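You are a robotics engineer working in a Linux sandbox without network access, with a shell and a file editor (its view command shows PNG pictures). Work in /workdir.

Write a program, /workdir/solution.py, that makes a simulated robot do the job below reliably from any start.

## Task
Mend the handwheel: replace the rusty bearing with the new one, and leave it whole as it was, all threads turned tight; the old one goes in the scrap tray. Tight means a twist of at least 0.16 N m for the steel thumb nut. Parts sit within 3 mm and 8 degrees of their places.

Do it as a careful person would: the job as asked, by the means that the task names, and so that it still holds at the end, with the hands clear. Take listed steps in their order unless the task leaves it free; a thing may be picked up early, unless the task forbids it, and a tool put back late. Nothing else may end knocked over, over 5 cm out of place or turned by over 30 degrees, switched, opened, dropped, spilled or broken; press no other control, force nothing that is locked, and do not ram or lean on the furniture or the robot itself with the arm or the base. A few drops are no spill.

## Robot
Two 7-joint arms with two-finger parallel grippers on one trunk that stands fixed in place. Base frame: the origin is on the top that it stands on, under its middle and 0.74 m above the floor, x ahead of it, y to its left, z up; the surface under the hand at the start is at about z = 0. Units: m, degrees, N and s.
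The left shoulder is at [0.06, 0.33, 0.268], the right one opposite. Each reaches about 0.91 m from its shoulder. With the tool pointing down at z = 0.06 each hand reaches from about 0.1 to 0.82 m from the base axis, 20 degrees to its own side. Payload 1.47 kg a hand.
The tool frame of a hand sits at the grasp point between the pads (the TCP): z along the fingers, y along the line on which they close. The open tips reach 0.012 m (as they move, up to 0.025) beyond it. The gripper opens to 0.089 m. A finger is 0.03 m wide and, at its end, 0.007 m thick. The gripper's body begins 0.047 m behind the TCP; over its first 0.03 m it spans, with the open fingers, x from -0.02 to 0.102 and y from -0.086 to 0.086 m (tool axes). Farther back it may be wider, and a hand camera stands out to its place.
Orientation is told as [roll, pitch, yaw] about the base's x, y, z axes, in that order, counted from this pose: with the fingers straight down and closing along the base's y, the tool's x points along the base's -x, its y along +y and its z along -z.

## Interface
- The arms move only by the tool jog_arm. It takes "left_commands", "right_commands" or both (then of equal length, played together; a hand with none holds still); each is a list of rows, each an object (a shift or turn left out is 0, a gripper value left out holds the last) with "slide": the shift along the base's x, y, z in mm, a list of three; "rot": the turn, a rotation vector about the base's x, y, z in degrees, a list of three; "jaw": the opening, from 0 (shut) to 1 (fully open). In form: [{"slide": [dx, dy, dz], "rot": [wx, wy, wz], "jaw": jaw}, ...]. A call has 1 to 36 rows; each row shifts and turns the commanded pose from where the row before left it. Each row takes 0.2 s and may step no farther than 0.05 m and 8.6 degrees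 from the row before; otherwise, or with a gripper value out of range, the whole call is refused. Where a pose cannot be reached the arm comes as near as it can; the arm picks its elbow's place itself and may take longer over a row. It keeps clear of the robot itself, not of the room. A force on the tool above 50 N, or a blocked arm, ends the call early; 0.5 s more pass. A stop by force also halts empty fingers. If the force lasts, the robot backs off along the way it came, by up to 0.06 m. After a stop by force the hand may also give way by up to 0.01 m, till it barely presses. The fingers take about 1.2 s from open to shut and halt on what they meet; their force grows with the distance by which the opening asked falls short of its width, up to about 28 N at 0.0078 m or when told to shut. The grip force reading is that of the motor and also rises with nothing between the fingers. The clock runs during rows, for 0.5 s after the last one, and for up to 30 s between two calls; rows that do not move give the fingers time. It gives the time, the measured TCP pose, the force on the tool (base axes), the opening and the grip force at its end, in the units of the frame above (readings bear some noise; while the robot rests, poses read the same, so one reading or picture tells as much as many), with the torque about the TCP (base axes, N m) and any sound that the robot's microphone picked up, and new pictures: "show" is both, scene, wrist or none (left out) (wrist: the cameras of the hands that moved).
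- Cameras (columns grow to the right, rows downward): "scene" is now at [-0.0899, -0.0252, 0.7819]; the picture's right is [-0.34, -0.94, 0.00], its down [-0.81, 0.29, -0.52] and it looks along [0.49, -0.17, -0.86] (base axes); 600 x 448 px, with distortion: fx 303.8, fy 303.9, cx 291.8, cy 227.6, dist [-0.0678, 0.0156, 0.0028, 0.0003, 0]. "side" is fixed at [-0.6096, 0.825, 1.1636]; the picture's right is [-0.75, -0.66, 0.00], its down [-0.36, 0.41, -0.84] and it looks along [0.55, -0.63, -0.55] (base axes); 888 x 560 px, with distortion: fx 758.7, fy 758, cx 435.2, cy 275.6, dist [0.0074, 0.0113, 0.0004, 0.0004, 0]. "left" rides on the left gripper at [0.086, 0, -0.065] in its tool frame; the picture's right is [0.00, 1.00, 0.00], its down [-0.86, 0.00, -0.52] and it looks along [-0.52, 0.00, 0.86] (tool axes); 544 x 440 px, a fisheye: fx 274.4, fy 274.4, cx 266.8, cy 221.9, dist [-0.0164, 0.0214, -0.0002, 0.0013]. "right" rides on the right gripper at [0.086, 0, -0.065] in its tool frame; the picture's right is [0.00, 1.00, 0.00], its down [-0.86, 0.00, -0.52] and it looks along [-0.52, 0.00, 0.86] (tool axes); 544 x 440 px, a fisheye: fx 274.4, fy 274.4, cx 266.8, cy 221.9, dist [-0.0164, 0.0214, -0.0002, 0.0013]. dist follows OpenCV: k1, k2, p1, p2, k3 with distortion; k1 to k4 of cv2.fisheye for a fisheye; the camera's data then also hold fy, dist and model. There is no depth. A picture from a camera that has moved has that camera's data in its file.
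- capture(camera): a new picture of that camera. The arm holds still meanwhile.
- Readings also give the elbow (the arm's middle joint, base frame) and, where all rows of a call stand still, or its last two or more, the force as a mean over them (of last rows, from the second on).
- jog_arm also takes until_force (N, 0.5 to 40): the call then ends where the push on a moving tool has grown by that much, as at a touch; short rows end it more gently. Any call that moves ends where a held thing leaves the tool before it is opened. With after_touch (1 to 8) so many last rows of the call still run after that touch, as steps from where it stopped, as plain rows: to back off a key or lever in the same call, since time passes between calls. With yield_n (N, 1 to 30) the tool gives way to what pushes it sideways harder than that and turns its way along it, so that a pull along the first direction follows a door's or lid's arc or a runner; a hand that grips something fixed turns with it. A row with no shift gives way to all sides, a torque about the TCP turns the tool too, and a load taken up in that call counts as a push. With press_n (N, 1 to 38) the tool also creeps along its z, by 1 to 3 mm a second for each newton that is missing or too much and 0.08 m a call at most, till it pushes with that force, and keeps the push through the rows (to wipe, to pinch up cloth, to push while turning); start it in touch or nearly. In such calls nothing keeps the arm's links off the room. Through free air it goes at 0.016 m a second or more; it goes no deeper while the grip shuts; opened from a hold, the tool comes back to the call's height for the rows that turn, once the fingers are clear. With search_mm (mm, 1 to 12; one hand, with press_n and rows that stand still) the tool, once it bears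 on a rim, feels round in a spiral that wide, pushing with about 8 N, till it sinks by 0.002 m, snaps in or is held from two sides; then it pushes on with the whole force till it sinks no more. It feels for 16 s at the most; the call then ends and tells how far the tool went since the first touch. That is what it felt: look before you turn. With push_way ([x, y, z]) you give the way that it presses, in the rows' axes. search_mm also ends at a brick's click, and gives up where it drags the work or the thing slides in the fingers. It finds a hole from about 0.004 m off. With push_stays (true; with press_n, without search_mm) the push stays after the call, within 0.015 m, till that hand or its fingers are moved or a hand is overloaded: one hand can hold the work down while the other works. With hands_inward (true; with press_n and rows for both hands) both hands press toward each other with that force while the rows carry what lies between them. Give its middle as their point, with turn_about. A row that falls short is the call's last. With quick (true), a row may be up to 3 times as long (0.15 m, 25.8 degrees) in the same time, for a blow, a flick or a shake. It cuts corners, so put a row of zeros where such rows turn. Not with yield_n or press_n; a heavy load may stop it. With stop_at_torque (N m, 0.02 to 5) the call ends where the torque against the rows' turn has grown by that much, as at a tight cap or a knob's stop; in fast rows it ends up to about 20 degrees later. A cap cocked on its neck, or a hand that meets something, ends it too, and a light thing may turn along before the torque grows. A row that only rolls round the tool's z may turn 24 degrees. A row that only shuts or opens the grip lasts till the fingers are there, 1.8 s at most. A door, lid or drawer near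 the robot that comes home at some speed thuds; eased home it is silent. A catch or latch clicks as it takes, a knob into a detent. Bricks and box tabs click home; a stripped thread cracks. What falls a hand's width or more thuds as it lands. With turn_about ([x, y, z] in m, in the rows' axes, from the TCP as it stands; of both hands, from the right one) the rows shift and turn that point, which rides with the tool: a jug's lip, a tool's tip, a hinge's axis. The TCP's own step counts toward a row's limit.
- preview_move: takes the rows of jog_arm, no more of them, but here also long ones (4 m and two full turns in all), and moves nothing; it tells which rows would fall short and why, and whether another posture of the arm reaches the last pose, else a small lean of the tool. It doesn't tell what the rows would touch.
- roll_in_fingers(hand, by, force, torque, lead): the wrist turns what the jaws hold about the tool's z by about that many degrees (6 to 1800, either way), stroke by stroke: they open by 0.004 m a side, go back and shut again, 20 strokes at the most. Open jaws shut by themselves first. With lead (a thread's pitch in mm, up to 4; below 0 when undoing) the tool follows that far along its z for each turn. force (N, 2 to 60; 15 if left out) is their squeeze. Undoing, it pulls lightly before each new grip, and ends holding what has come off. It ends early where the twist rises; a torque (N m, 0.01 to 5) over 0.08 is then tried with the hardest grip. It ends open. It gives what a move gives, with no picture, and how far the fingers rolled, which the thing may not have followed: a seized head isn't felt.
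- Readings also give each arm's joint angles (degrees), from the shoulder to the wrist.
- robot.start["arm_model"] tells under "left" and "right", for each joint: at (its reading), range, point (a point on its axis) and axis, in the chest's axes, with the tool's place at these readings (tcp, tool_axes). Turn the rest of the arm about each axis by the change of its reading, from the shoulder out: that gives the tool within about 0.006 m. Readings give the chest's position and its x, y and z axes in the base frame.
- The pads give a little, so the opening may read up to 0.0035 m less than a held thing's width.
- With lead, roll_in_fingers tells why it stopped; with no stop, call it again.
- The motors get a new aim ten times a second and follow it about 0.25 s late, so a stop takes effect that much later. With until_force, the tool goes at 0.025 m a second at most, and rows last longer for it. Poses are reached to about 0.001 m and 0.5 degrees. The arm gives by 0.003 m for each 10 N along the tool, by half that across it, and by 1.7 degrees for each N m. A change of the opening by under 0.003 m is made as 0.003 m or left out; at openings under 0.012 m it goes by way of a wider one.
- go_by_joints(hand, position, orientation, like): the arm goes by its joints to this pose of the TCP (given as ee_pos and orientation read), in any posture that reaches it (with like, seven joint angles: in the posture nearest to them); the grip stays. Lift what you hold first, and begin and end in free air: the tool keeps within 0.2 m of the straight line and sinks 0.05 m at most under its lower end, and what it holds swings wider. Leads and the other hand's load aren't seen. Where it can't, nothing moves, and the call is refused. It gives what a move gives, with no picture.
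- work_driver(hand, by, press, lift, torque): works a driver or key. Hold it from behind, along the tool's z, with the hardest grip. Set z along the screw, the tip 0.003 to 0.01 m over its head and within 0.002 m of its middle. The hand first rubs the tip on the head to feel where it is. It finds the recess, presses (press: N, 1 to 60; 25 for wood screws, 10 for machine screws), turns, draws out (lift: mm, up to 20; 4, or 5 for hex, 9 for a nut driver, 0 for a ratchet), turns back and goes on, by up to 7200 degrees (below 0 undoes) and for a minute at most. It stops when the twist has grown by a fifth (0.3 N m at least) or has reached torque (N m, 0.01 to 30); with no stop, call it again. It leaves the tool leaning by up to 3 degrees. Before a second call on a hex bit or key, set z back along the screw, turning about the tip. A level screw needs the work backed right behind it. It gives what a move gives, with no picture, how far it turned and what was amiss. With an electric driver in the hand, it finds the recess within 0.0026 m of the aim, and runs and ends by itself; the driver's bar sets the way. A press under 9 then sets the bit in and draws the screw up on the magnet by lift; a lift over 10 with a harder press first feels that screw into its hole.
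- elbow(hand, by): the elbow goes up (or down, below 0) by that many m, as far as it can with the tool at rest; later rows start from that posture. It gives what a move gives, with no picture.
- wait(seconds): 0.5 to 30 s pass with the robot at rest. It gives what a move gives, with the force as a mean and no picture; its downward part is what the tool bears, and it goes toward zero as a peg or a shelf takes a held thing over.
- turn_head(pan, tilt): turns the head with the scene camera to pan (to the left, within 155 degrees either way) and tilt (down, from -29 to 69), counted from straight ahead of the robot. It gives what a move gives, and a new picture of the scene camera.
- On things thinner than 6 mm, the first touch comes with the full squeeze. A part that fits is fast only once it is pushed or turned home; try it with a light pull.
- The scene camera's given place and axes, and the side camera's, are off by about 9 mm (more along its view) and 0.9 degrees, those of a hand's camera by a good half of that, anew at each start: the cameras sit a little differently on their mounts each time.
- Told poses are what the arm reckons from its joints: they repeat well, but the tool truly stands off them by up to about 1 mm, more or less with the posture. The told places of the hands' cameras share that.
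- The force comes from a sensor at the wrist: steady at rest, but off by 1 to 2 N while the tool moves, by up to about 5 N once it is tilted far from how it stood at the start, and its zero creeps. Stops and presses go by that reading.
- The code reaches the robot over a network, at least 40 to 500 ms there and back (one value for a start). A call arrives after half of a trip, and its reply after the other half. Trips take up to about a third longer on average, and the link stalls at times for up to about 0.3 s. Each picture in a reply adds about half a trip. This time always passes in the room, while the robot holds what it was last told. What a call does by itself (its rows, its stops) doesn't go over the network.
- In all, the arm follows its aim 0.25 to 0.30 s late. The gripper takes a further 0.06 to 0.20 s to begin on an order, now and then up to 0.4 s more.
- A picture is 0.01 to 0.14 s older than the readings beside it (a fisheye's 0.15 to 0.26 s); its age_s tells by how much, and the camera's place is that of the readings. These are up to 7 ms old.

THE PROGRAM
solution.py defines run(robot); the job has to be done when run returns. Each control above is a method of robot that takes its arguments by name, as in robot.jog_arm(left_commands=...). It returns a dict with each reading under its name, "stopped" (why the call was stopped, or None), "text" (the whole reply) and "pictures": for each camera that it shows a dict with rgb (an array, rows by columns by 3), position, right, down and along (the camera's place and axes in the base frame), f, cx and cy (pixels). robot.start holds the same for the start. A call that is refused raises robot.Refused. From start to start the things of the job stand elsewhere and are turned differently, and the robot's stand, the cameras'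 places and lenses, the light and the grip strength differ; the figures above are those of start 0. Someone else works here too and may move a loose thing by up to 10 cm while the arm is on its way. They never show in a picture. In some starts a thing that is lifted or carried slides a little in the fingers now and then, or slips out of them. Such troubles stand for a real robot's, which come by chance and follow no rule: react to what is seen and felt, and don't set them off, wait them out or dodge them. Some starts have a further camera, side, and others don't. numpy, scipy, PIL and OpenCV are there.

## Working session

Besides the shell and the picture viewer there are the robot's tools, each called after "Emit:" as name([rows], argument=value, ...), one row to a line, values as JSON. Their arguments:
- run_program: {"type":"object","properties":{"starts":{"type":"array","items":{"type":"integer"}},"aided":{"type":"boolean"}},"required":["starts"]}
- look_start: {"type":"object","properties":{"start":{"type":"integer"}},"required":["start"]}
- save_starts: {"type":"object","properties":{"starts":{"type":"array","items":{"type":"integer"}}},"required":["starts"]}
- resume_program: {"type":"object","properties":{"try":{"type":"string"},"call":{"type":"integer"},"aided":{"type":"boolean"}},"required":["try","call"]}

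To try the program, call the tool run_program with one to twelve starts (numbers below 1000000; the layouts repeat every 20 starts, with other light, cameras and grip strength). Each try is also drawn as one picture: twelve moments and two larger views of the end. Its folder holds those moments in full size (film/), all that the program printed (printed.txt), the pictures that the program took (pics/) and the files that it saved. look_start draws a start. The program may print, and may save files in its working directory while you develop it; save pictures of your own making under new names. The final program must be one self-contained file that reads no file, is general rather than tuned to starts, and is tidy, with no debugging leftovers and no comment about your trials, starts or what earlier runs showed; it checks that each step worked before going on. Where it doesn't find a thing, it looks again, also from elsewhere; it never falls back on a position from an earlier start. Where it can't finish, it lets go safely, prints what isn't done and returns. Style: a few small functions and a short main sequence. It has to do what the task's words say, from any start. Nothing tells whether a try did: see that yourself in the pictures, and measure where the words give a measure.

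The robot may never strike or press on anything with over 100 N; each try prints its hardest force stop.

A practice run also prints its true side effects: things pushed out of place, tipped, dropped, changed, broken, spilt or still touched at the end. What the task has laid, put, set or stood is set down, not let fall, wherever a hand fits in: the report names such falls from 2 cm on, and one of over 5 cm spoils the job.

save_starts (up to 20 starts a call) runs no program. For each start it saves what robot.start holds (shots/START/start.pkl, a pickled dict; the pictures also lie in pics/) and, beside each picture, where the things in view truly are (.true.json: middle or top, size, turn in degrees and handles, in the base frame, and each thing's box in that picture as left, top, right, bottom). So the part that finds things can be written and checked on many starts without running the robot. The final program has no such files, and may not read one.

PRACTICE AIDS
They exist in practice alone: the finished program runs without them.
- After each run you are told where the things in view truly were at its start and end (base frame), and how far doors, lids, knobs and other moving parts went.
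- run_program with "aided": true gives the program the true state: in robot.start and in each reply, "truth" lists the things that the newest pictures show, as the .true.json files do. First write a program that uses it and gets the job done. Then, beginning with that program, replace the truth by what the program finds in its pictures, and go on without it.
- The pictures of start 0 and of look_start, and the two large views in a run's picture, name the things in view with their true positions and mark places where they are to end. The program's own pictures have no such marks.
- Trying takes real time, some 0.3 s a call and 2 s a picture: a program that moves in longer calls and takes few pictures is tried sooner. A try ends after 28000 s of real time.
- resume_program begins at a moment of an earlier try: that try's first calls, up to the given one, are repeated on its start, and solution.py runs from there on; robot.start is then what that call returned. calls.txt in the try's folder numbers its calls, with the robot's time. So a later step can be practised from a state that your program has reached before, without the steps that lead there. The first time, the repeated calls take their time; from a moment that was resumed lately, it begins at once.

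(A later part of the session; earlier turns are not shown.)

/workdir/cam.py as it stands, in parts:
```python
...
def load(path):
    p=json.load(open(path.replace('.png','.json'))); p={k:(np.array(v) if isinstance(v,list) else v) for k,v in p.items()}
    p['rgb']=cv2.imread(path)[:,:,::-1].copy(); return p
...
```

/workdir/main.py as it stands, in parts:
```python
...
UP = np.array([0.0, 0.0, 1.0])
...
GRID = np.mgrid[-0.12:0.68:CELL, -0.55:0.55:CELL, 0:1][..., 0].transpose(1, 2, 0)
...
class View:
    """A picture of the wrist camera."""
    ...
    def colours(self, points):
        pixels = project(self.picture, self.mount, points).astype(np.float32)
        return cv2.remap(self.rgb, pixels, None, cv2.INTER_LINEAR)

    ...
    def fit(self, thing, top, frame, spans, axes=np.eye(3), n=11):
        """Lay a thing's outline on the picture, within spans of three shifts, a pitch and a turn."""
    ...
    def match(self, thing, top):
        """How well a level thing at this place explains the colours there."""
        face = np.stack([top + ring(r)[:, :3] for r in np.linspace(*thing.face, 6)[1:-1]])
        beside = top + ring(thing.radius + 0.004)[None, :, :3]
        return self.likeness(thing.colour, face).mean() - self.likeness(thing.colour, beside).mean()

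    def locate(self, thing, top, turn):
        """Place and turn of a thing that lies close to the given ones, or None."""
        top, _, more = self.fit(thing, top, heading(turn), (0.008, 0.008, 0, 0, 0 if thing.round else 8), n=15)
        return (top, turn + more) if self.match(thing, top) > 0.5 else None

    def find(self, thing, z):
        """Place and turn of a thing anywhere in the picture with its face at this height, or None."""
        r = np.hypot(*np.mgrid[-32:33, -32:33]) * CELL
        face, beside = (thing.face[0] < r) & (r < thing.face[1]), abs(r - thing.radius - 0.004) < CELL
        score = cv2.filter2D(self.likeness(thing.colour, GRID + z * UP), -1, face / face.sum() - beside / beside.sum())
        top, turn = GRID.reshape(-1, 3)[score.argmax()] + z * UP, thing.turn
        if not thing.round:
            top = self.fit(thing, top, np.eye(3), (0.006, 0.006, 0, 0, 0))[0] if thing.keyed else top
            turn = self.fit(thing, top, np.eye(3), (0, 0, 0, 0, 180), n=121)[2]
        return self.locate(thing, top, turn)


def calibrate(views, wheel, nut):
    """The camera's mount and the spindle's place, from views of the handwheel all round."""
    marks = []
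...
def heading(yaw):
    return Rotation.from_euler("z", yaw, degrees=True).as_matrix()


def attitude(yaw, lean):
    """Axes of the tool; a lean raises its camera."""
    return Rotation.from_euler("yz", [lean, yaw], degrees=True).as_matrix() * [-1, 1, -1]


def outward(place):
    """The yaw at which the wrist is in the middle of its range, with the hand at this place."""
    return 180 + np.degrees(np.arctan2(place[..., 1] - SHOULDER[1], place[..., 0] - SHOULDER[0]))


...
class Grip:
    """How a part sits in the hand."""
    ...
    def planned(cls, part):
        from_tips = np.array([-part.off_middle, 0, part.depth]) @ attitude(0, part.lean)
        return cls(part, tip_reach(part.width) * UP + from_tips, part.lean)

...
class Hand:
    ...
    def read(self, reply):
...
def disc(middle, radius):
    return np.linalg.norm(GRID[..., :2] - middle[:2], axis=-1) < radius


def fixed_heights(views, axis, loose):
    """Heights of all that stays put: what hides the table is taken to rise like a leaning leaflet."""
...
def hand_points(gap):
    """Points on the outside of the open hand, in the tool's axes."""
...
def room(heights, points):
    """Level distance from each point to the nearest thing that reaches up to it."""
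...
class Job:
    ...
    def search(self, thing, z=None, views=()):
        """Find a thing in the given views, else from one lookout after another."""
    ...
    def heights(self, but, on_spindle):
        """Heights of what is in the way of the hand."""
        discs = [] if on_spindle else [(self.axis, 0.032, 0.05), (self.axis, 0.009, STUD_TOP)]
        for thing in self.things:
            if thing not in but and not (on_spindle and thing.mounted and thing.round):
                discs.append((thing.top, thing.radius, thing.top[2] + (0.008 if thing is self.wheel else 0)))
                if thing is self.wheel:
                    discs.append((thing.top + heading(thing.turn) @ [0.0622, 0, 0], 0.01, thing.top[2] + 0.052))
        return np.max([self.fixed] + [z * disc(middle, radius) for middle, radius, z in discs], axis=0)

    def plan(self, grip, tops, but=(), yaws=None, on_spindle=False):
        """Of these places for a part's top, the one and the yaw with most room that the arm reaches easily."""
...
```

```bash
cd /workdir && cat dev.py; echo ------; cat t5.py; ls runs; ls
```

```text
# ======== development hooks
import pickle, time, traceback
np.set_printoptions(precision=4, suppress=True, linewidth=250)
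REC = []; TRUTH = [None]; NAMES = {'nut':'steel thumb nut','washer':'brass washer','wheel':'red handwheel','dial':'graduated dial','collar':'black collar','tray':'scrap tray'}
def _tru(name, truth=None):
    for t in (truth if truth is not None else TRUTH[0]) or []:
        if t['name'] == NAMES.get(name, name) and 'centre' in t: return t
def _ts(name, truth=None):
    t = _tru(name, truth); return 'TRUE %s yaw %s tilt %s z %s' % (t['centre'], t['yaw'], t['tilt'], t['foot_top_z']) if t else ''
class Spy:
    def __init__(s, robot): s.r = robot; s.start = robot.start; s.Refused = robot.Refused; s.n = 0
    def __getattr__(s, name):
        def call(**kw):
            r = getattr(s.r, name)(**kw); s.n += 1
            if name == 'capture':
                TRUTH[0] = r.get('truth'); r['pictures']['left']['truth'] = r.get('truth'); r['pictures']['left']['n'] = s.n
            elif name == 'preview_move':
                if 'every row' not in r['text']: print('  #%d preview %s' % (s.n, r['text'][:300].replace('\n', ' ')))
            else:
                rows = kw.get('left_commands', []); opt = ' '.join('%s=%s' % (k, v) for k, v in kw.items() if k not in ('left_commands', 'push_way', 'position', 'orientation', 'like', 'hand'))
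                extra = [l for l in r['text'].split('\n') if not l.startswith(('t:', 'left_', 'right_', 'chest', 'head', 'truth', 'left joints', 'right joints'))]
                print('  #%d %.0fs %s%d %s%s p%s o%s F%s Mz%.2f g%.4f J%s %s' % (s.n, r['t'], name[:3], len(rows), opt, ''.join(' jaw%.3f' % (q['jaw'] * .089) for q in rows if 'jaw' in q), r['left_ee_pos'], r['left_orientation'], r['left_force'], r['left_moment'][2], r['left_finger_gap'], [round(q) for q in r['left_joint angles']], ' '.join(extra).replace('the force on the tool changed by as much as was asked', 'TOUCH').replace('; the commanded pose is now the measured one', '')[:260]))
            return r
        return call
def _wrap(cls, name, after):
    f = getattr(cls, name)
    def g(self, *a, **k):
        return after(f, self, *a, **k)
    setattr(cls, name, g)
def _locate(f, v, thing, top, turn):
    r = f(v, thing, top, turn); print(' LOCATE', thing.name, '#%d' % v.picture['n'], top, '->', r and (r[0], round(float(r[1]), 1), round(float(v.match(thing, r[0])), 2)), _ts(thing.name, v.picture['truth']))
    REC.append(dict(kind='locate', name=thing.name, picture=v.picture, mount=v.mount, top=top, turn=turn, result=r)); return r
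def _check(f, h):
    g = h.grip; before = (g.point.copy(), g.lean); v = f(h)
    print(' GRIP', g.part.name, '#%d' % v.picture['n'], 'point', before[0] * 1000, '->', (g.point * 1000).round(1), 'lean %.1f -> %.1f' % (before[1], g.lean), 'top', h.held_top(), _ts(g.part.name))
    REC.append(dict(kind='grip', name=g.part.name, picture=v.picture, mount=v.mount, place=h.place, axes=h.axes, before=before, after=(g.point.copy(), g.lean))); return v
def _plan(f, j, grip, tops, *a, **k):
    t = time.time(); r = f(j, grip, tops, *a, **k); print(' PLAN', grip.part.name, r[0], 'yaw %.0f swing %.0f' % (r[1], r[1] - outward(r[0])), '%.1fs' % (time.time() - t)); return r
def _say(f, j, *a, **k):
    print('==', f.__name__, *[getattr(x, 'name', '') for x in a]); return f(j, *a, **k)
def _look(f, h):
    v = f(h); REC.append(dict(kind='look', picture=v.picture, mount=v.mount, place=h.place, yaw=h.yaw, lean=h.lean)); return v
_wrap(View, 'locate', _locate); _wrap(Hand, 'check_grip', _check); _wrap(Job, 'plan', _plan); _wrap(Hand, 'look', _look)
for _n in ('search', 'survey', 'reach', 'lift', 'park', 'scrap', 'mount', 'unscrew', 'start_nut', 'tighten', 'recover', 'finish'): _wrap(Job, _n, _say)
_calibrate = calibrate
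def calibrate(*a):
    r = _calibrate(*a); print(' CAL', r[0][:3] * 1000, np.degrees(r[0][3:6]), r[0][6], r[1], r[2], _ts('nut')); return r
_run = run
def run(robot):
    try: _run(Spy(robot))
    finally:
        for r in REC:
            p = r['picture']
            if 'rgb' in p: p['png'] = cv2.imencode('.png', p.pop('rgb'))[1]
        pickle.dump(REC, open('rec.pkl', 'wb'))
------
from main import *
import pickle,time
np.set_printoptions(precision=4,suppress=True,linewidth=200)
class R: 
    start=pickle.load(open('shots/3/start.pkl','rb'))
    def preview_move(s,**k): return {'text':'every row is in reach'}
out=[]
for s in (3,5,12):
    log,sc,S=pickle.load(open(f'runs/010_start{s}/log.pkl','rb')); m2=pickle.load(open(f'runs/010_start{s}/mount2.pkl','rb'))
    job=Job(R()); hand=job.hand; wheel=job.wheel
    t=time.time(); f=View(log[0][1],hand.mount).find(wheel,wheel.seat); print(s,S,f,time.time()-t); wheel.top,wheel.turn=f
    pics=[l[1] for l in log[2:9]]
    for _ in range(2):
        t=time.time(); hand.mount,job.axis,mis=calibrate([View(p,hand.mount) for p in pics],wheel,job.nut)
        print('  ',hand.mount[:3]*1000,np.degrees(hand.mount[3:6]),hand.mount[6],(job.axis-S)*1000,mis,time.time()-t)
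        for part in job.things[:6]: part.top,part.mounted=job.axis+part.seat*UP,True
    views=[View(p,hand.mount) for p in pics]
    for th in (job.tray,job.new,job.wheel):
        for v in views[:4]+[View(log[i][1],hand.mount) for i in (0,1)]:
            f=v.find(th,th.height if th is not wheel else th.seat); print('   ',th.name,f,f and round(v.match(th,f[0]),2))
    job.search(job.tray,views=views[:4]); job.search(job.new,views=views[:4])
    job.fixed=fixed_heights(views,job.axis,(job.tray,job.new))
    spots=GRID[::8,::8][disc(job.axis,0.32)[::8,::8]&(GRID[::8,::8,0]>0.1)]
    for p in job.things[:5]:
        g=Grip.planned(p); y0=job.plan(g,p.top,yaws=[0] if p is wheel else None,on_spindle=True)[1]
        t=time.time(); top,yaw=job.plan(g,spots+p.height*UP); print('   park',p.name,'from',round(y0-outward(job.axis)),top,round(yaw-outward(top)),time.time()-t); p.top=top; p.mounted=False; p.turn=yaw
    g=Grip.planned(job.rusty)
    print('   rusty',job.plan(g,job.rusty.top,on_spindle=True)[1]-outward(job.axis),'tray',job.plan(g,job.tray.top,(job.tray,))[1]-outward(job.tray.top),'new',job.plan(Grip.planned(job.new),job.new.top)[1]-outward(job.new.top))
    H=job.heights((),False); out.append(cv2.applyColorMap((np.sqrt(np.clip(H/0.3,0,1))*255).astype(np.uint8)[::-1,::-1].copy(),cv2.COLORMAP_JET))
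cv2.imwrite('v/a.png',np.hstack(out))
002_start0
003_start16
004_start16
005_start16
006_start16
007_start16
008_start16
009_start16
010_start0
010_start12
010_start3
010_start5
body.py
cam.py
col.py
dev.py
ik.py
kin.py
lib0.py
lib1.py
main.py
mont.py
pics
pr.sh
runs
shots
solution.py
start0
t1.py
t2.py
t3.py
t4.py
t5.py
v
vis.py
```

```bash
cd /workdir && sed -n 312,400p main.py; cat runs/002_start0/pics/*.true.json 2>/dev/null | head -5; ls shots/3 shots/3/pics; python3 -c "
import json,glob
for t in json.load(open(glob.glob('shots/3/pics/*scene.true.json')[0])): print(t)"
```

```text
    def travel(self, place, yaw, lean, z=TRAVEL):
        """Rise to a safe height, go over a place and bring the elbow up again if it has swung out."""
        if self.place[2] < z - 0.005:
            self.move(np.r_[self.place[:2], z], self.yaw, self.lean)
        self.move(np.r_[place[:2], max(z, self.place[2])], yaw, lean)
        if abs(self.joints[2]) > 30:
            self.read(self.robot.elbow(hand="left", by=0.2))

    def feel(self, place, force, step=0.003):
        """Go slowly, keeping the hand's attitude; tells whether it touched something first."""
        n = int(np.linalg.norm(place - self.place) / step) + 1
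        return self.jog([{"slide": (1000 * (place - self.place) / n).tolist()}] * n, until_force=force)

    def can_reach(self, place, yaw, lean):
        rows = self.rows_to(np.r_[place[:2], TRAVEL], yaw, lean, 0.05)[:35] + [rise(place[2] - TRAVEL)]
        return "every row is in reach" in self.robot.preview_move(left_commands=rows)["text"]

    def look(self):
        return View(self.robot.capture(camera="left")["pictures"]["left"], self.mount)

    def hold(self, part):
        """Shut the fingers on a part and note how it sits in them."""
        self.jog([jaws(0)])
        if abs(self.gap - part.width) > 0.003:
            raise Slipped(f"the fingers missed the {part.name}")
        self.grip = Grip(part, (part.top - self.place) @ self.axes * [1, 0, 1], self.lean, part.turn - self.yaw)

    def held_top(self):
        return self.place + self.axes @ self.grip.point

    def check_grip(self):
        """See how the part sits in the fingers now, as it may have slid."""
        view, grip, top = self.look(), self.grip, self.held_top()
        ray, side = unit(top - view.eye), self.axes[:, 1]
        top, pitch, _ = view.fit(grip.part, top, self.axes @ attitude(0, grip.lean).T, (0.006, 0.0008, 0.007, 10, 0),
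                                 np.array([np.cross(ray, side), side, ray]), n=9)
        grip.point, grip.lean = (top - self.place) @ self.axes * [1, 0, 1], grip.lean - pitch
        return view

    def let_go(self):
        """Open the fingers, note where the part lies and rise off it."""
        part = self.grip.part
        part.top, part.turn, self.grip = self.held_top(), self.yaw + self.grip.twist, None
        self.jog([jaws(part.width + 0.012)])
        self.move(np.r_[self.place[:2], TRAVEL], self.yaw, self.lean)


# ---------------------------------------------------------------- room on the bench

def disc(middle, radius):
    return np.linalg.norm(GRID[..., :2] - middle[:2], axis=-1) < radius


def fixed_heights(views, axis, loose):
    """Heights of all that stays put: what hides the table is taken to rise like a leaning leaflet."""
    hidden = np.all([view.likeness((0, 0, 0), GRID) < 0.2 for view in views], axis=0)
    hidden = cv2.medianBlur(hidden.astype(np.uint8), 5).astype(bool)
    for thing in loose:
        hidden &= ~disc(thing.top, thing.radius + 0.006)
    stand = hidden & disc(axis, 0.1)
    run = (hidden & ~stand).astype(float)
    for i in range(1, len(run)):
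        run[i] *= run[i - 1] + 1
    heights = np.where(run > 0, 0.03 + 2.8 * CELL * run, 0.015 * stand)
    return np.max([heights, 0.11 * disc([0.04, 0], 0.045), 0.4 * disc([-0.01, 0], 0.05)], axis=0)


def hand_points(gap):
    """Points on the outside of the open hand, in the tool's axes."""
    layers = [(0.008, gap / 2 + 0.007, tip_reach(gap)), (0.015, gap / 2 + 0.013, 0), (0.015, gap / 2 + 0.03, -0.025),
              (0.02, gap / 2 + 0.042, -0.047)]
    fingers = [(i * x, j * y, z) for x, y, z in layers for i in (-1, 0, 1) for j in (-1, 1)]
    camera = [(x, y, z) for x in (0.04, 0.07, 0.102) for y in (-0.025, 0.025) for z in (-0.047, -0.08)]
    return np.vstack([fingers, camera, *(ring(0.05, z, n=12)[:, :3] for z in (-0.08, -0.12, -0.17, -0.22))])


def room(heights, points):
    """Level distance from each point to the nearest thing that reaches up to it."""
    levels = np.stack([cv2.distanceTransform((heights <= z).astype(np.uint8), cv2.DIST_L2, 5)
                       for z in np.arange(0, 0.3, 0.01)])
    cells = np.clip((points - GRID[0, 0] + [CELL / 2, CELL / 2, -0.003]) / [CELL, CELL, 0.01],
                    0, [*np.subtract(heights.shape, 1), len(levels) - 1]).astype(int)
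    return CELL * levels[cells[..., 2], cells[..., 0], cells[..., 1]]


# ---------------------------------------------------------------- the job

class Job:
    def __init__(self, robot):
shots/3:
pics
start.pkl

shots/3/pics:
000_left.json
000_left.png
000_left.true.json
000_right.json
000_right.png
000_right.true.json
000_scene.json
000_scene.png
000_scene.true.json
000_side.json
000_side.png
000_side.true.json
time_s
things
```

```bash
cd /workdir && python3 -c "
import json,glob
for t in json.load(open('shots/3/pics/000_scene.true.json'))['things']: print(t)"
```

```text
{'name': 'new bearing', 'centre': [0.267, 0.02, 0.007], 'size': [0.042, 0.042, 0.014], 'yaw': -111.0, 'tilt': 0, 'foot_top_z': [0.0, 0.014], 'box': [273, 229, 289, 246]}
{'name': 'graduated dial', 'centre': [0.232, 0.12, 0.086], 'size': [0.058, 0.058, 0.02], 'yaw': -90.0, 'tilt': 0, 'foot_top_z': [0.076, 0.096], 'box': [226, 226, 251, 250]}
{'name': 'red handwheel', 'centre': [0.232, 0.12, 0.13], 'size': [0.147, 0.147, 0.068], 'yaw': -90.0, 'tilt': 0, 'foot_top_z': [0.096, 0.164], 'box': [205, 195, 267, 261]}
{'name': 'brass washer', 'centre': [0.232, 0.12, 0.125], 'size': [0.03, 0.03, 0.005], 'yaw': -90.0, 'tilt': 0, 'foot_top_z': [0.122, 0.127]}
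{'name': 'steel thumb nut', 'centre': [0.232, 0.12, 0.136], 'size': [0.032, 0.032, 0.017], 'yaw': -90.0, 'tilt': 0, 'foot_top_z': [0.128, 0.145], 'box': [227, 220, 242, 235]}
{'name': 'rusty bearing', 'centre': [0.232, 0.12, 0.057], 'size': [0.042, 0.042, 0.014], 'yaw': -90.0, 'tilt': 0, 'foot_top_z': [0.05, 0.064]}
{'name': 'scrap tray', 'top': [0.171, -0.125, 0.004], 'size': [0.1, 0.08], 'yaw': -2.0}
{'name': 'handwheel leaflet', 'centre': [0.473, 0.061, 0.133], 'size': [0.42, 0.193, 0.265], 'yaw': -95.0, 'tilt': 0, 'foot_top_z': [0.0, 0.265], 'box': [174, 84, 355, 207]}
{'name': 'scrap tray', 'centre': [0.171, -0.125, 0.012], 'size': [0.11, 0.09, 0.024], 'yaw': 178.0, 'tilt': 0, 'foot_top_z': [0.0, 0.024], 'box': [320, 249, 359, 294]}
```

View /workdir/shots/3/pics/000_scene.png

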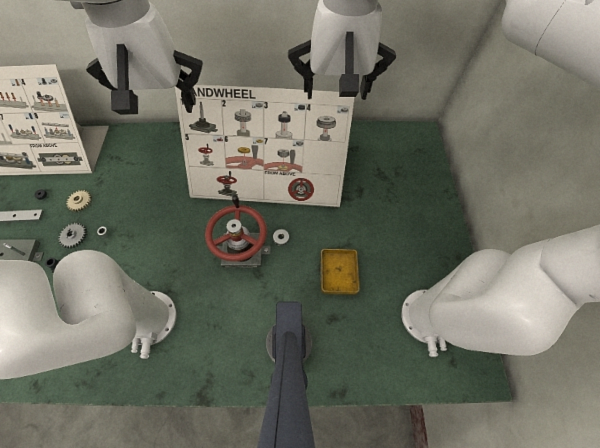

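```bash
cd /workdir && python3 - <<'E'
import re
s=open('main.py').read()
s=s.replace('''        return (top, turn + more) if self.match(thing, top) > 0.5 else None
''','''        return (top, turn + more) if self.match(thing, top) > 0.65 else None
''')
s=s.replace('''        if not thing.round:
            top = self.fit(thing, top, np.eye(3), (0.006, 0.006, 0, 0, 0))[0] if thing.keyed else top
            turn = self.fit(thing, top, np.eye(3), (0, 0, 0, 0, 180), n=121)[2]
        return self.locate(thing, top, turn)
''','''        if not thing.round:
            top = self.fit(thing, top, np.eye(3), (0.006, 0.006, 0, 0, 0))[0] if thing.keyed else top
            turn = self.fit(thing, top, np.eye(3), (0, 0, 0, 0, 180), n=121)[2]
        if thing.name == "wheel":
            crank = np.linspace([0.0622, 0, 0.015], [0.0622, 0, 0.048], 12)[None]
            turn = min(turn + np.array([0, 120, 240]), key=lambda t: self.colours(top + crank @ heading(t).T).mean())
        return self.locate(thing, top, turn)
''')
s=s.replace('''            if thing not in but and not (on_spindle and thing.mounted and thing.round):
                discs.append((thing.top, thing.radius, thing.top[2] + (0.008 if thing is self.wheel else 0)))
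                if thing is self.wheel:
                    discs.append((thing.top + heading(thing.turn) @ [0.0622, 0, 0], 0.01, thing.top[2] + 0.052))
''','''            if thing not in but and not (on_spindle and thing.mounted):
                discs.append((thing.top, thing.radius, thing.top[2] + (0.008 if thing is self.wheel else 0)))
        if self.wheel not in but:
            crank = self.wheel.top + heading(self.wheel.turn) @ [0.0622, 0, 0.052]
            discs.append((crank, 0.01, crank[2]))
''')
open('main.py','w').write(s)
E
python3 t5.py; python3 -c "
import json,glob
for s in range(20):
  T=json.load(open(f'shots/{s}/pics/000_scene.true.json'))['things']
  print(s,[(t['name'][:8],t['yaw']) for t in T if 'centre' in t])"
```

```text
3 [0.232 0.12  0.   ] (array([0.2309, 0.121 , 0.1128]), np.float64(1.4171428571428564)) 1.9578750133514404
   [-2.9041  1.37   -7.9058] [-0.1124  0.0924  0.0215] 0.005029818982225972 [ 0.1755 -0.1864  0.    ] 0.3155922724588436 5.021564483642578
   [-2.9412  1.3016 -8.3364] [-0.1258  0.0967  0.0134] 0.006858072009537338 [ 0.2214 -0.2169  0.    ] 0.248802124307673 4.765294551849365
    tray (array([ 0.1717, -0.1217,  0.024 ]), np.float64(-1.9165714285714295)) 0.94
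    tray None None
    tray (array([ 0.1701, -0.1228,  0.024 ]), np.float64(-2.4148571428571435)) 0.93
    tray (array([ 0.1707, -0.1226,  0.024 ]), np.float64(-2.5188571428571436)) 0.89
    tray (array([ 0.172, -0.121,  0.024]), np.float64(-2.3005714285714287)) 0.93
    tray (array([ 0.1726, -0.1238,  0.024 ]), np.float64(-182.13485714285716)) 0.77
    new bearing None None
    new bearing (array([0.2662, 0.0208, 0.014 ]), np.float64(0.0)) 1.0
    new bearing (array([0.2663, 0.0203, 0.014 ]), np.float64(0.0)) 1.0
    new bearing None None
    new bearing (array([0.2672, 0.0213, 0.014 ]), np.float64(0.0)) 0.93
    new bearing (array([0.2681, 0.0196, 0.014 ]), np.float64(0.0)) 0.89
    wheel (array([0.2323, 0.1201, 0.1128]), np.float64(-0.3017142857142858)) 0.96
    wheel (array([0.2319, 0.12  , 0.1128]), np.float64(-0.07314285714285719)) 0.9
    wheel (array([0.2329, 0.1199, 0.1128]), np.float64(-0.19200000000000006)) 0.92
    wheel (array([0.2325, 0.1202, 0.1128]), np.float64(-0.5531428571428572)) 0.95
    wheel (array([0.233 , 0.1213, 0.1128]), np.float64(0.31999999999999984)) 0.92
    wheel (array([0.2346, 0.1191, 0.1128]), np.float64(-0.9542857142857017)) 0.78
   park nut from 30 [ 0.28   -0.05    0.0175] -45 0.6603119373321533
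   park washer from 30 [0.38  0.37  0.005] 0 0.5636630058288574
   park wheel from -129 [0.3    0.29   0.0168] -105 0.6286814212799072
   park dial from 0 [0.18 0.01 0.02] -60 0.5706222057342529
   park collar from 0 [ 0.3   -0.13   0.012] -90 0.6888737678527832
   rusty -105.0 tray -60.0 new 105.0
5 [ 0.232 -0.03   0.   ] (array([ 0.2297, -0.0296,  0.1128]), np.float64(0.7931428571428574)) 1.6672942638397217
   [1.4913 2.2436 3.5179] [ 0.0156 -0.5676 -0.193 ] 0.0024478254329020586 [0.4889 0.8323 0.    ] 0.35262941044558715 4.312777042388916
   [1.6706 2.2946 3.8933] [ 0.0341 -0.6376 -0.1976] 0.0008503886606678852 [0.4754 0.8585 0.    ] 0.27366892603589577 4.25051474571228
    tray (array([ 0.4003, -0.2131,  0.024 ]), np.float64(0.02857142857142736)) 0.71
    tray (array([ 0.4019, -0.2182,  0.024 ]), np.float64(-90.34742857142857)) 0.87
    tray None None
    tray None None
    tray (array([ 0.4032, -0.2198,  0.024 ]), np.float64(-89.35771428571428)) 0.88
    tray (array([ 0.4014, -0.2213,  0.024 ]), np.float64(-90.01714285714286)) 0.92
    new bearing (array([ 0.296 , -0.0951,  0.014 ]), np.float64(0.0)) 0.71
    new bearing (array([ 0.2974, -0.0958,  0.014 ]), np.float64(0.0)) 0.89
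    new bearing (array([ 0.2966, -0.0955,  0.014 ]), np.float64(0.0)) 0.99
    new bearing None None
    new bearing (array([ 0.2983, -0.0971,  0.014 ]), np.float64(0.0)) 0.7
    new bearing (array([ 0.2976, -0.0986,  0.014 ]), np.float64(0.0)) 0.98
    wheel (array([ 0.2319, -0.0289,  0.1128]), np.float64(-0.374857142857143)) 0.92
    wheel (array([ 0.2325, -0.0291,  0.1128]), np.float64(-0.2285714285714287)) 0.9
    wheel (array([ 0.2318, -0.029 ,  0.1128]), np.float64(-1.12)) 0.85
    wheel (array([ 0.2326, -0.0291,  0.1128]), np.float64(-0.3611428571428571)) 0.89
    wheel (array([ 0.2339, -0.0295,  0.1128]), np.float64(-0.47085714285714286)) 0.88
    wheel (array([ 0.2338, -0.0323,  0.1128]), np.float64(-0.07314285714285719)) 0.8
   park nut from 45 [ 0.18   -0.17    0.0175] 0 0.5968174934387207
   park washer from 45 [ 0.28  -0.17   0.005] 15 0.47289443016052246
   park wheel from -116 [0.38   0.03   0.0168] 0 0.5290863513946533
   park dial from 0 [ 0.12 -0.11  0.02] 0 0.473081111907959
   park collar from 0 [0.28  0.09  0.012] 15 0.5413978099822998
0 [('new bear', 44.0), ('graduate', -90.0), ('red hand', -90.0), ('brass wa', -90.0), ('steel th', -90.0), ('rusty be', -90.0), ('scrap tr', -90.0), ('handwhee', -91.0)]
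1 [('new bear', -160.0), ('graduate', -90.0), ('red hand', -90.0), ('brass wa', -90.0), ('steel th', -90.0), ('rusty be', -90.0), ('scrap tr', -90.0), ('handwhee', -93.0)]
2 [('new bear', 108.0), ('graduate', -90.0), ('red hand', -90.0), ('brass wa', -90.0), ('steel th', -90.0), ('rusty be', -90.0), ('handwhee', -89.0), ('scrap tr', -90.0)]
3 [('new bear', -111.0), ('graduate', -90.0), ('red hand', -90.0), ('brass wa', -90.0), ('steel th', -90.0), ('rusty be', -90.0), ('handwhee', -95.0), ('scrap tr', 178.0)]
4 [('new bear', -113.0), ('graduate', -90.0), ('red hand', -90.0), ('brass wa', -90.0), ('steel th', -90.0), ('rusty be', -90.0), ('scrap tr', -146.0), ('handwhee', -85.0)]
5 [('new bear', 38.0), ('graduate', -90.0), ('red hand', -90.0), ('brass wa', -90.0), ('steel th', -90.0), ('handwhee', -91.0), ('scrap tr', -90.0)]
6 [('new bear', -114.0), ('black co', -90.0), ('graduate', -90.0), ('red hand', -90.0), ('brass wa', -90.0), ('steel th', -90.0), ('rusty be', -90.0), ('scrap tr', -90.0), ('handwhee', -88.0), ('short sp', -90.0)]
7 [('new bear', -73.0), ('graduate', -90.0), ('red hand', -90.0), ('brass wa', -90.0), ('steel th', -90.0), ('rusty be', -90.0), ('handwhee', -102.0), ('scrap tr', -90.0)]
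8 [('new bear', 178.0), ('graduate', -90.0), ('red hand', -90.0), ('brass wa', -90.0), ('steel th', -90.0), ('rusty be', -90.0), ('handwhee', -90.0), ('scrap tr', -90.0), ('short sp', -90.0)]
9 [('new bear', 33.0), ('graduate', -90.0), ('red hand', -90.0), ('brass wa', -90.0), ('steel th', -90.0), ('rusty be', -90.0), ('scrap tr', 62.0), ('handwhee', -87.0)]
10 [('new bear', -74.0), ('graduate', -90.0), ('red hand', -90.0), ('brass wa', -90.0), ('steel th', -90.0), ('rusty be', -90.0), ('scrap tr', -90.0), ('handwhee', -89.0)]
11 [('new bear', 25.0), ('black co', -90.0), ('graduate', -90.0), ('red hand', -90.0), ('brass wa', -90.0), ('steel th', -90.0), ('rusty be', -90.0), ('handwhee', -76.0), ('scrap tr', 104.0)]
12 [('new bear', -126.0), ('graduate', -90.0), ('red hand', -90.0), ('brass wa', -90.0), ('steel th', -90.0), ('rusty be', -90.0), ('handwhee', -87.0), ('scrap tr', -90.0)]
13 [('new bear', -171.0), ('graduate', -90.0), ('red hand', -90.0), ('brass wa', -90.0), ('steel th', -90.0), ('rusty be', -90.0), ('handwhee', -85.0), ('scrap tr', -95.0)]
14 [('new bear', -120.0), ('graduate', -90.0), ('red hand', -90.0), ('brass wa', -90.0), ('steel th', -90.0), ('rusty be', -90.0), ('handwhee', -94.0), ('scrap tr', -90.0)]
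15 [('new bear', 160.0), ('graduate', -90.0), ('red hand', -90.0), ('brass wa', -90.0), ('steel th', -90.0), ('rusty be', -90.0), ('handwhee', -79.0), ('scrap tr', 156.0)]
16 [('new bear', 142.0), ('graduate', -90.0), ('red hand', -90.0), ('brass wa', -90.0), ('steel th', -90.0), ('handwhee', -82.0), ('scrap tr', -90.0)]
17 [('new bear', 91.0), ('graduate', -90.0), ('red hand', -90.0), ('brass wa', -90.0), ('steel th', -90.0), ('rusty be', -90.0), ('handwhee', -104.0), ('scrap tr', -90.0)]
18 [('new bear', 106.0), ('graduate', -90.0), ('red hand', -90.0), ('brass wa', -90.0), ('steel th', -90.0), ('rusty be', -90.0), ('handwhee', -88.0), ('scrap tr', 102.0), ('short sp', -90.0)]
19 [('new bear', 108.0), ('black co', -90.0), ('graduate', -90.0), ('red hand', -90.0), ('brass wa', -90.0), ('steel th', -90.0), ('rusty be', -90.0), ('scrap tr', -90.0), ('handwhee', -100.0)]Traceback (most recent call last):
  File "/workdir/t5.py", line 28, in <module>
    print('   rusty',job.plan(g,job.rusty.top,on_spindle=True)[1]-outward(job.axis),'tray',job.plan(g,job.tray.top,(job.tray,))[1]-outward(job.tray.top),'new',job.plan(Grip.planned(job.new),job.new.top)[1]-outward(job.new.top))
                                                                                                                                                               ~~~~~~~~^^^^^^^^^^^^^^^^^^^^^^^^^^^^^^^^^^^
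  File "/workdir/main.py", line 478, in plan
    raise Trouble(f"the hand finds no room for the {part.name}")
main.Trouble: the hand finds no room for the new bearing
```

```bash
cd /workdir && cat > t5.py <<'E'
from main import *
import pickle,time,os
np.set_printoptions(precision=4,suppress=True,linewidth=200)
class R: 
    start=pickle.load(open('shots/3/start.pkl','rb'))
    def preview_move(s,**k): return {'text':'every row is in reach'}
out=[]
for s in (3,5,12):
    log,sc,S=pickle.load(open(f'runs/010_start{s}/log.pkl','rb'))
    job=Job(R()); hand=job.hand; wheel=job.wheel
    pics=[l[1] for l in log[2:9]]
    fn=f'v/cal{s}.pkl'
    if not os.path.exists(fn):
        f=View(log[0][1],hand.mount).find(wheel,wheel.seat); wheel.top,wheel.turn=f
        for _ in range(2):
            hand.mount,job.axis,mis=calibrate([View(p,hand.mount) for p in pics],wheel,job.nut)
            for part in job.things[:6]: part.top,part.mounted=job.axis+part.seat*UP,True
        pickle.dump((hand.mount,job.axis),open(fn,'wb'))
    hand.mount,job.axis=pickle.load(open(fn,'rb'))
    for part in job.things[:6]: part.top,part.mounted=job.axis+part.seat*UP,True
    views=[View(p,hand.mount) for p in pics]
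    job.search(job.tray,views=views[:4]); job.search(job.new,views=views[:4])
    job.fixed=fixed_heights(views,job.axis,(job.tray,job.new))
    spots=GRID[::8,::8][disc(job.axis,0.32)[::8,::8]&(GRID[::8,::8,0]>0.1)]
    try:
      for p in job.things[:5]:
        g=Grip.planned(p); y0=job.plan(g,p.top,yaws=[0] if p is wheel else None,on_spindle=True)[1]
        t=time.time(); top,yaw=job.plan(g,spots+p.height*UP); print('   park',p.name,'from',round(y0-outward(job.axis)),top,round(yaw-outward(top)),time.time()-t); p.top=top; p.mounted=False; p.turn=yaw
      g=Grip.planned(job.rusty)
      print('   rusty',job.plan(g,job.rusty.top,on_spindle=True)[1]-outward(job.axis),'tray',job.plan(g,job.tray.top,(job.tray,))[1]-outward(job.tray.top))
      print('new',job.plan(Grip.planned(job.new),job.new.top)[1]-outward(job.new.top))
    except Trouble as e: print(e)
    H=job.heights((),False); out.append(cv2.applyColorMap((np.sqrt(np.clip(H/0.3,0,1))*255).astype(np.uint8)[::-1,::-1].copy(),cv2.COLORMAP_JET))
    out[-1]=np.vstack([out[-1]]+[np.clip(v.colours(GRID)*1.3,0,255).astype(np.uint8)[::-1,::-1,::-1] for v in views[:4:2]])
cv2.imwrite('v/a.png',np.hstack(out))
E
python3 t5.py
```

```text
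   park nut from 30 [ 0.28   -0.05    0.0175] -45 0.6339654922485352
   park washer from 30 [0.38  0.37  0.005] 0 0.5018327236175537
   park wheel from -129 [0.3    0.29   0.0168] -105 0.5062587261199951
   park dial from 0 [0.18 0.01 0.02] -60 0.48920321464538574
   park collar from 0 [ 0.3   -0.13   0.012] -90 0.5576989650726318
   rusty -105.0 tray -60.0
new 105.0
   park nut from 45 [ 0.18   -0.17    0.0175] 0 0.6289794445037842
   park washer from 45 [ 0.28  -0.17   0.005] 15 0.5045993328094482
   park wheel from -116 [0.38   0.03   0.0168] 0 0.5071132183074951
   park dial from 0 [ 0.12 -0.11  0.02] 0 0.5116240978240967
   park collar from 0 [0.28  0.09  0.012] 15 0.572364091873169
   rusty -90.0 tray 30.0
the hand finds no room for the new bearing
   park nut from 60 [ 0.14   -0.13    0.0175] 0 0.3918497562408447
   park washer from 60 [ 0.28  -0.03   0.005] 0 0.469846248626709
   park wheel from -103 [0.26   0.13   0.0168] 105 0.3786308765411377
   park dial from 75 [ 0.2  -0.09  0.02] 60 0.39176225662231445
   park collar from 75 [0.24  0.01  0.012] -15 0.3707857131958008
   rusty -90.0 tray 60.000000000000014
new -30.0
```

View /workdir/v/a.png

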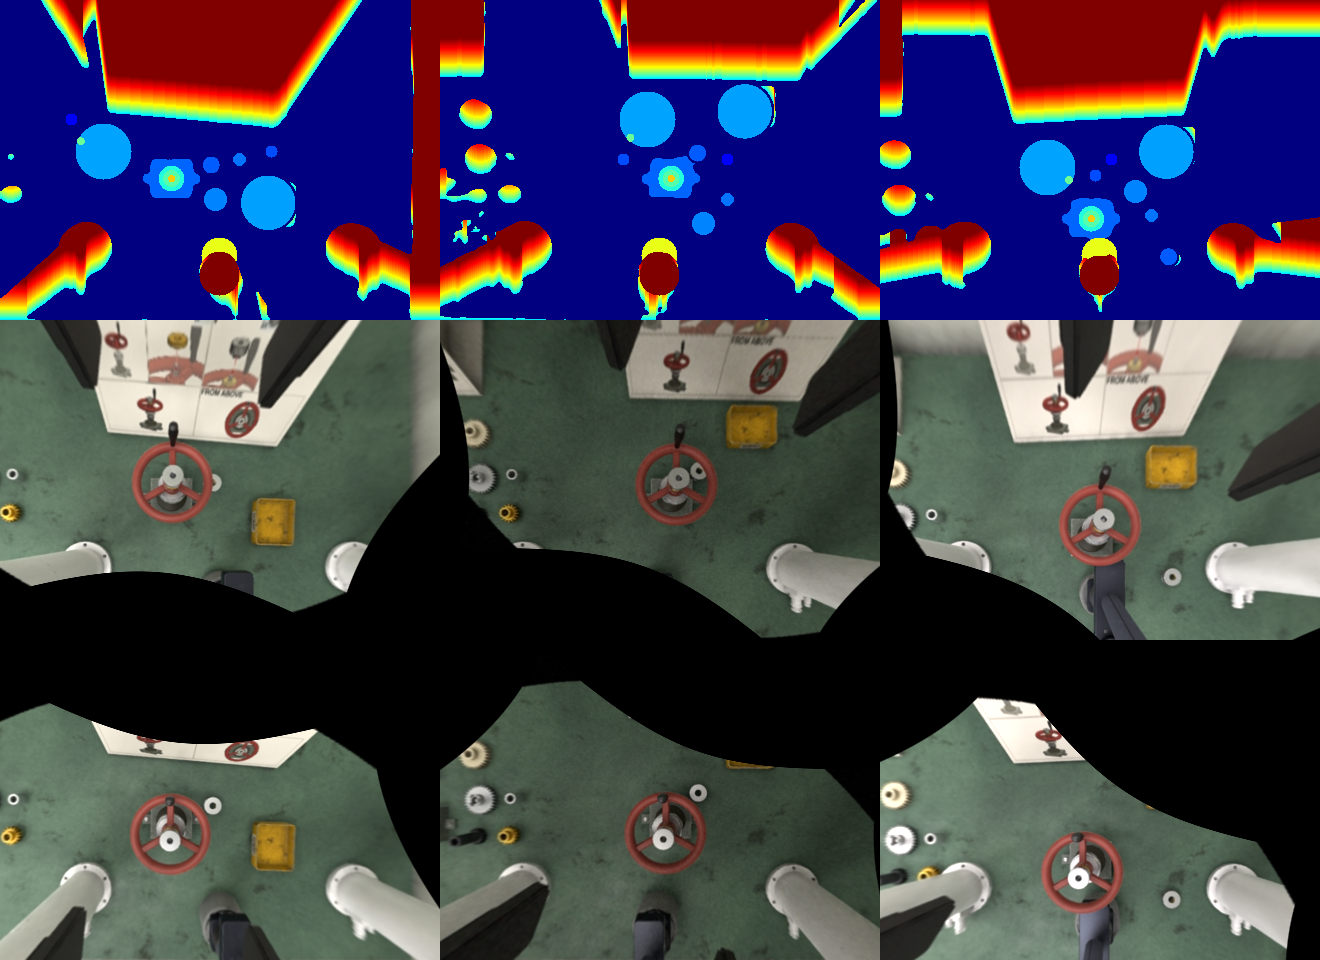

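```bash
cd /workdir && cat > t6.py <<'E'
exec(open('t5.py').read().replace('(3,5,12)','(5,)'))
grip=Grip.planned(job.new); top=job.new.top; print(top, grip)
H=job.heights((job.new,),False)
for sw in range(-105,106,15):
    yaw=outward(top)+sw; A=attitude(yaw,30); place=top-A@grip.point
    pts=place+hand_points(0.056)@A.T
    r=room(H,pts); i=r.argmin(); print(sw,r.min(),pts[i],hand_points(0.056)[i])
E
python3 t6.py
```

```text
   park nut from 45 [ 0.18   -0.17    0.0175] 0 0.6196920871734619
   park washer from 45 [ 0.28  -0.17   0.005] 15 0.588911771774292
   park wheel from -116 [0.38   0.03   0.0168] 0 0.5473601818084717
   park dial from 0 [ 0.12 -0.11  0.02] 0 0.6224989891052246
   park collar from 0 [0.28  0.09  0.012] 15 0.5057783126831055
   rusty -90.0 tray 30.0
the hand finds no room for the new bearing
[ 0.296  -0.0951  0.014 ] Grip(part=Thing(name='new bearing', colour=(0.2, 0.15, 0.7), face=(0.0078, 0.021), radius=0.021, height=0.014, seat=0.064, depth=0.0065, lean=30, keyed=False, outline=array([[ 0.021 ,  0.    ,  0.    , -0.    ,  1.    ,  0.    ,  0.    ],
       [ 0.0208,  0.0027,  0.    , -0.1305,  0.9914,  0.    ,  0.    ],
       [ 0.0203,  0.0054,  0.    , -0.2588,  0.9659,  0.    ,  0.    ],
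       [ 0.0194,  0.008 ,  0.    , -0.3827,  0.9239,  0.    ,  0.    ],
       [ 0.0182,  0.0105,  0.    , -0.5   ,  0.866 ,  0.    ,  0.    ],
       [ 0.0167,  0.0128,  0.    , -0.6088,  0.7934,  0.    ,  0.    ],
       [ 0.0148,  0.0148,  0.    , -0.7071,  0.7071,  0.    ,  0.    ],
       [ 0.0128,  0.0167,  0.    , -0.7934,  0.6088,  0.    ,  0.    ],
       [ 0.0105,  0.0182,  0.    , -0.866 ,  0.5   ,  0.    ,  0.    ],
       [ 0.008 ,  0.0194,  0.    , -0.9239,  0.3827,  0.    ,  0.    ],
       [ 0.0054,  0.0203,  0.    , -0.9659,  0.2588,  0.    ,  0.    ],
       [ 0.0027,  0.0208,  0.    , -0.9914,  0.1305,  0.    ,  0.    ],
       [ 0.    ,  0.021 ,  0.    , -1.    ,  0.    ,  0.    ,  0.    ],
       [-0.0027,  0.0208,  0.    , -0.9914, -0.1305,  0.    ,  0.    ],
       [-0.0054,  0.0203,  0.    , -0.9659, -0.2588,  0.    ,  0.    ],
       [-0.008 ,  0.0194,  0.    , -0.9239, -0.3827,  0.    ,  0.    ],
       [-0.0105,  0.0182,  0.    , -0.866 , -0.5   ,  0.    ,  0.    ],
       [-0.0128,  0.0167,  0.    , -0.7934, -0.6088,  0.    ,  0.    ],
       [-0.0148,  0.0148,  0.    , -0.7071, -0.7071,  0.    ,  0.    ],
       [-0.0167,  0.0128,  0.    , -0.6088, -0.7934,  0.    ,  0.    ],
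       [-0.0182,  0.0105,  0.    , -0.5   , -0.866 ,  0.    ,  0.    ],
       [-0.0194,  0.008 ,  0.    , -0.3827, -0.9239,  0.    ,  0.    ],
       [-0.0203,  0.0054,  0.    , -0.2588, -0.9659,  0.    ,  0.    ],
       [-0.0208,  0.0027,  0.    , -0.1305, -0.9914,  0.    ,  0.    ],
       [-0.021 ,  0.    ,  0.    , -0.    , -1.    ,  0.    ,  0.    ],
       [-0.0208, -0.0027,  0.    ,  0.1305, -0.9914,  0.    ,  0.    ],
       [-0.0203, -0.0054,  0.    ,  0.2588, -0.9659,  0.    ,  0.    ],
       [-0.0194, -0.008 ,  0.    ,  0.3827, -0.9239,  0.    ,  0.    ],
       [-0.0182, -0.0105,  0.    ,  0.5   , -0.866 ,  0.    ,  0.    ],
       [-0.0167, -0.0128,  0.    ,  0.6088, -0.7934,  0.    ,  0.    ],
       [-0.0148, -0.0148,  0.    ,  0.7071, -0.7071,  0.    ,  0.    ],
       [-0.0128, -0.0167,  0.    ,  0.7934, -0.6088,  0.    ,  0.    ],
       [-0.0105, -0.0182,  0.    ,  0.866 , -0.5   ,  0.    ,  0.    ],
       [-0.008 , -0.0194,  0.    ,  0.9239, -0.3827,  0.    ,  0.    ],
       [-0.0054, -0.0203,  0.    ,  0.9659, -0.2588,  0.    ,  0.    ],
       [-0.0027, -0.0208,  0.    ,  0.9914, -0.1305,  0.    ,  0.    ],
       [-0.    , -0.021 ,  0.    ,  1.    , -0.    ,  0.    ,  0.    ],
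       [ 0.0027, -0.0208,  0.    ,  0.9914,  0.1305,  0.    ,  0.    ],
       [ 0.0054, -0.0203,  0.    ,  0.9659,  0.2588,  0.    ,  0.    ],
       [ 0.008 , -0.0194,  0.    ,  0.9239,  0.3827,  0.    ,  0.    ],
       [ 0.0105, -0.0182,  0.    ,  0.866 ,  0.5   ,  0.    ,  0.    ],
       [ 0.0128, -0.0167,  0.    ,  0.7934,  0.6088,  0.    ,  0.    ],
       [ 0.0148, -0.0148,  0.    ,  0.7071,  0.7071,  0.    ,  0.    ],
       [ 0.0167, -0.0128,  0.    ,  0.6088,  0.7934,  0.    ,  0.    ],
       [ 0.0182, -0.0105,  0.    ,  0.5   ,  0.866 ,  0.    ,  0.    ],
       [ 0.0194, -0.008 ,  0.    ,  0.3827,  0.9239,  0.    ,  0.    ],
       [ 0.0203, -0.0054,  0.    ,  0.2588,  0.9659,  0.    ,  0.    ],
       [ 0.0208, -0.0027,  0.    ,  0.1305,  0.9914,  0.    ,  0.    ],
       [ 0.0078,  0.    ,  0.    , -0.    ,  1.    ,  0.    ,  0.    ],
       [ 0.0074,  0.0024,  0.    , -0.309 ,  0.9511,  0.    ,  0.    ],
       [ 0.0063,  0.0046,  0.    , -0.5878,  0.809 ,  0.    ,  0.    ],
       [ 0.0046,  0.0063,  0.    , -0.809 ,  0.5878,  0.    ,  0.    ],
       [ 0.0024,  0.0074,  0.    , -0.9511,  0.309 ,  0.    ,  0.    ],
       [ 0.    ,  0.0078,  0.    , -1.    ,  0.    ,  0.    ,  0.    ],
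       [-0.0024,  0.0074,  0.    , -0.9511, -0.309 ,  0.    ,  0.    ],
       [-0.0046,  0.0063,  0.    , -0.809 , -0.5878,  0.    ,  0.    ],
       [-0.0063,  0.0046,  0.    , -0.5878, -0.809 ,  0.    ,  0.    ],
       [-0.0074,  0.0024,  0.    , -0.309 , -0.9511,  0.    ,  0.    ],
       [-0.0078,  0.    ,  0.    , -0.    , -1.    ,  0.    ,  0.    ],
       [-0.0074, -0.0024,  0.    ,  0.309 , -0.9511,  0.    ,  0.    ],
       [-0.0063, -0.0046,  0.    ,  0.5878, -0.809 ,  0.    ,  0.    ],
       [-0.0046, -0.0063,  0.    ,  0.809 , -0.5878,  0.    ,  0.    ],
       [-0.0024, -0.0074,  0.    ,  0.9511, -0.309 ,  0.    ,  0.    ],
       [-0.    , -0.0078,  0.    ,  1.    , -0.    ,  0.    ,  0.    ],
       [ 0.0024, -0.0074,  0.    ,  0.9511,  0.309 ,  0.    ,  0.    ],
       [ 0.0046, -0.0063,  0.    ,  0.809 ,  0.5878,  0.    ,  0.    ],
       [ 0.0063, -0.0046,  0.    ,  0.5878,  0.809 ,  0.    ,  0.    ],
       [ 0.0074, -0.0024,  0.    ,  0.309 ,  0.9511,  0.    ,  0.    ]]), top=array([ 0.296 , -0.0951,  0.014 ]), turn=np.float64(0.0), first_turn=0.0, mounted=False), point=array([0.0032, 0.    , 0.0181]), lean=30, twist=0.0)
-105 0.0 [ 0.2885 -0.0609  0.0093] [0.     0.035  0.0216]
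-90 0.0 [ 0.2859 -0.0606  0.0053] [-0.008   0.035   0.0216]
-75 0.0 [ 0.2774 -0.0644  0.0053] [-0.008   0.035   0.0216]
-60 0.0 [ 0.2701 -0.0703  0.0053] [-0.008   0.035   0.0216]
-45 0.0 [ 0.2645 -0.0778  0.0053] [-0.008   0.035   0.0216]
-30 0.0 [ 0.2554 -0.0696  0.0205] [-0.015  0.041  0.   ]
-15 0.0 [ 0.2502 -0.081   0.0205] [-0.015  0.041  0.   ]
0 0.0 [ 0.2307 -0.0291  0.0757] [-0.0433  0.025  -0.08  ]
15 0.0 [ 0.2298 -0.0267  0.0723] [-0.05  0.   -0.08]
30 0.0 [ 0.2322 -0.0277  0.0757] [-0.0433 -0.025  -0.08  ]
45 0.0 [ 0.2834 -0.0489  0.0205] [-0.015 -0.041  0.   ]
60 0.0 [ 0.2886 -0.06    0.0053] [-0.008  -0.035   0.0216]
75 0.0 [ 0.2797 -0.0631  0.0053] [-0.008  -0.035   0.0216]
90 0.0 [ 0.272  -0.0684  0.0053] [-0.008  -0.035   0.0216]
105 0.0 [ 0.2659 -0.0755  0.0053] [-0.008  -0.035   0.0216]
```

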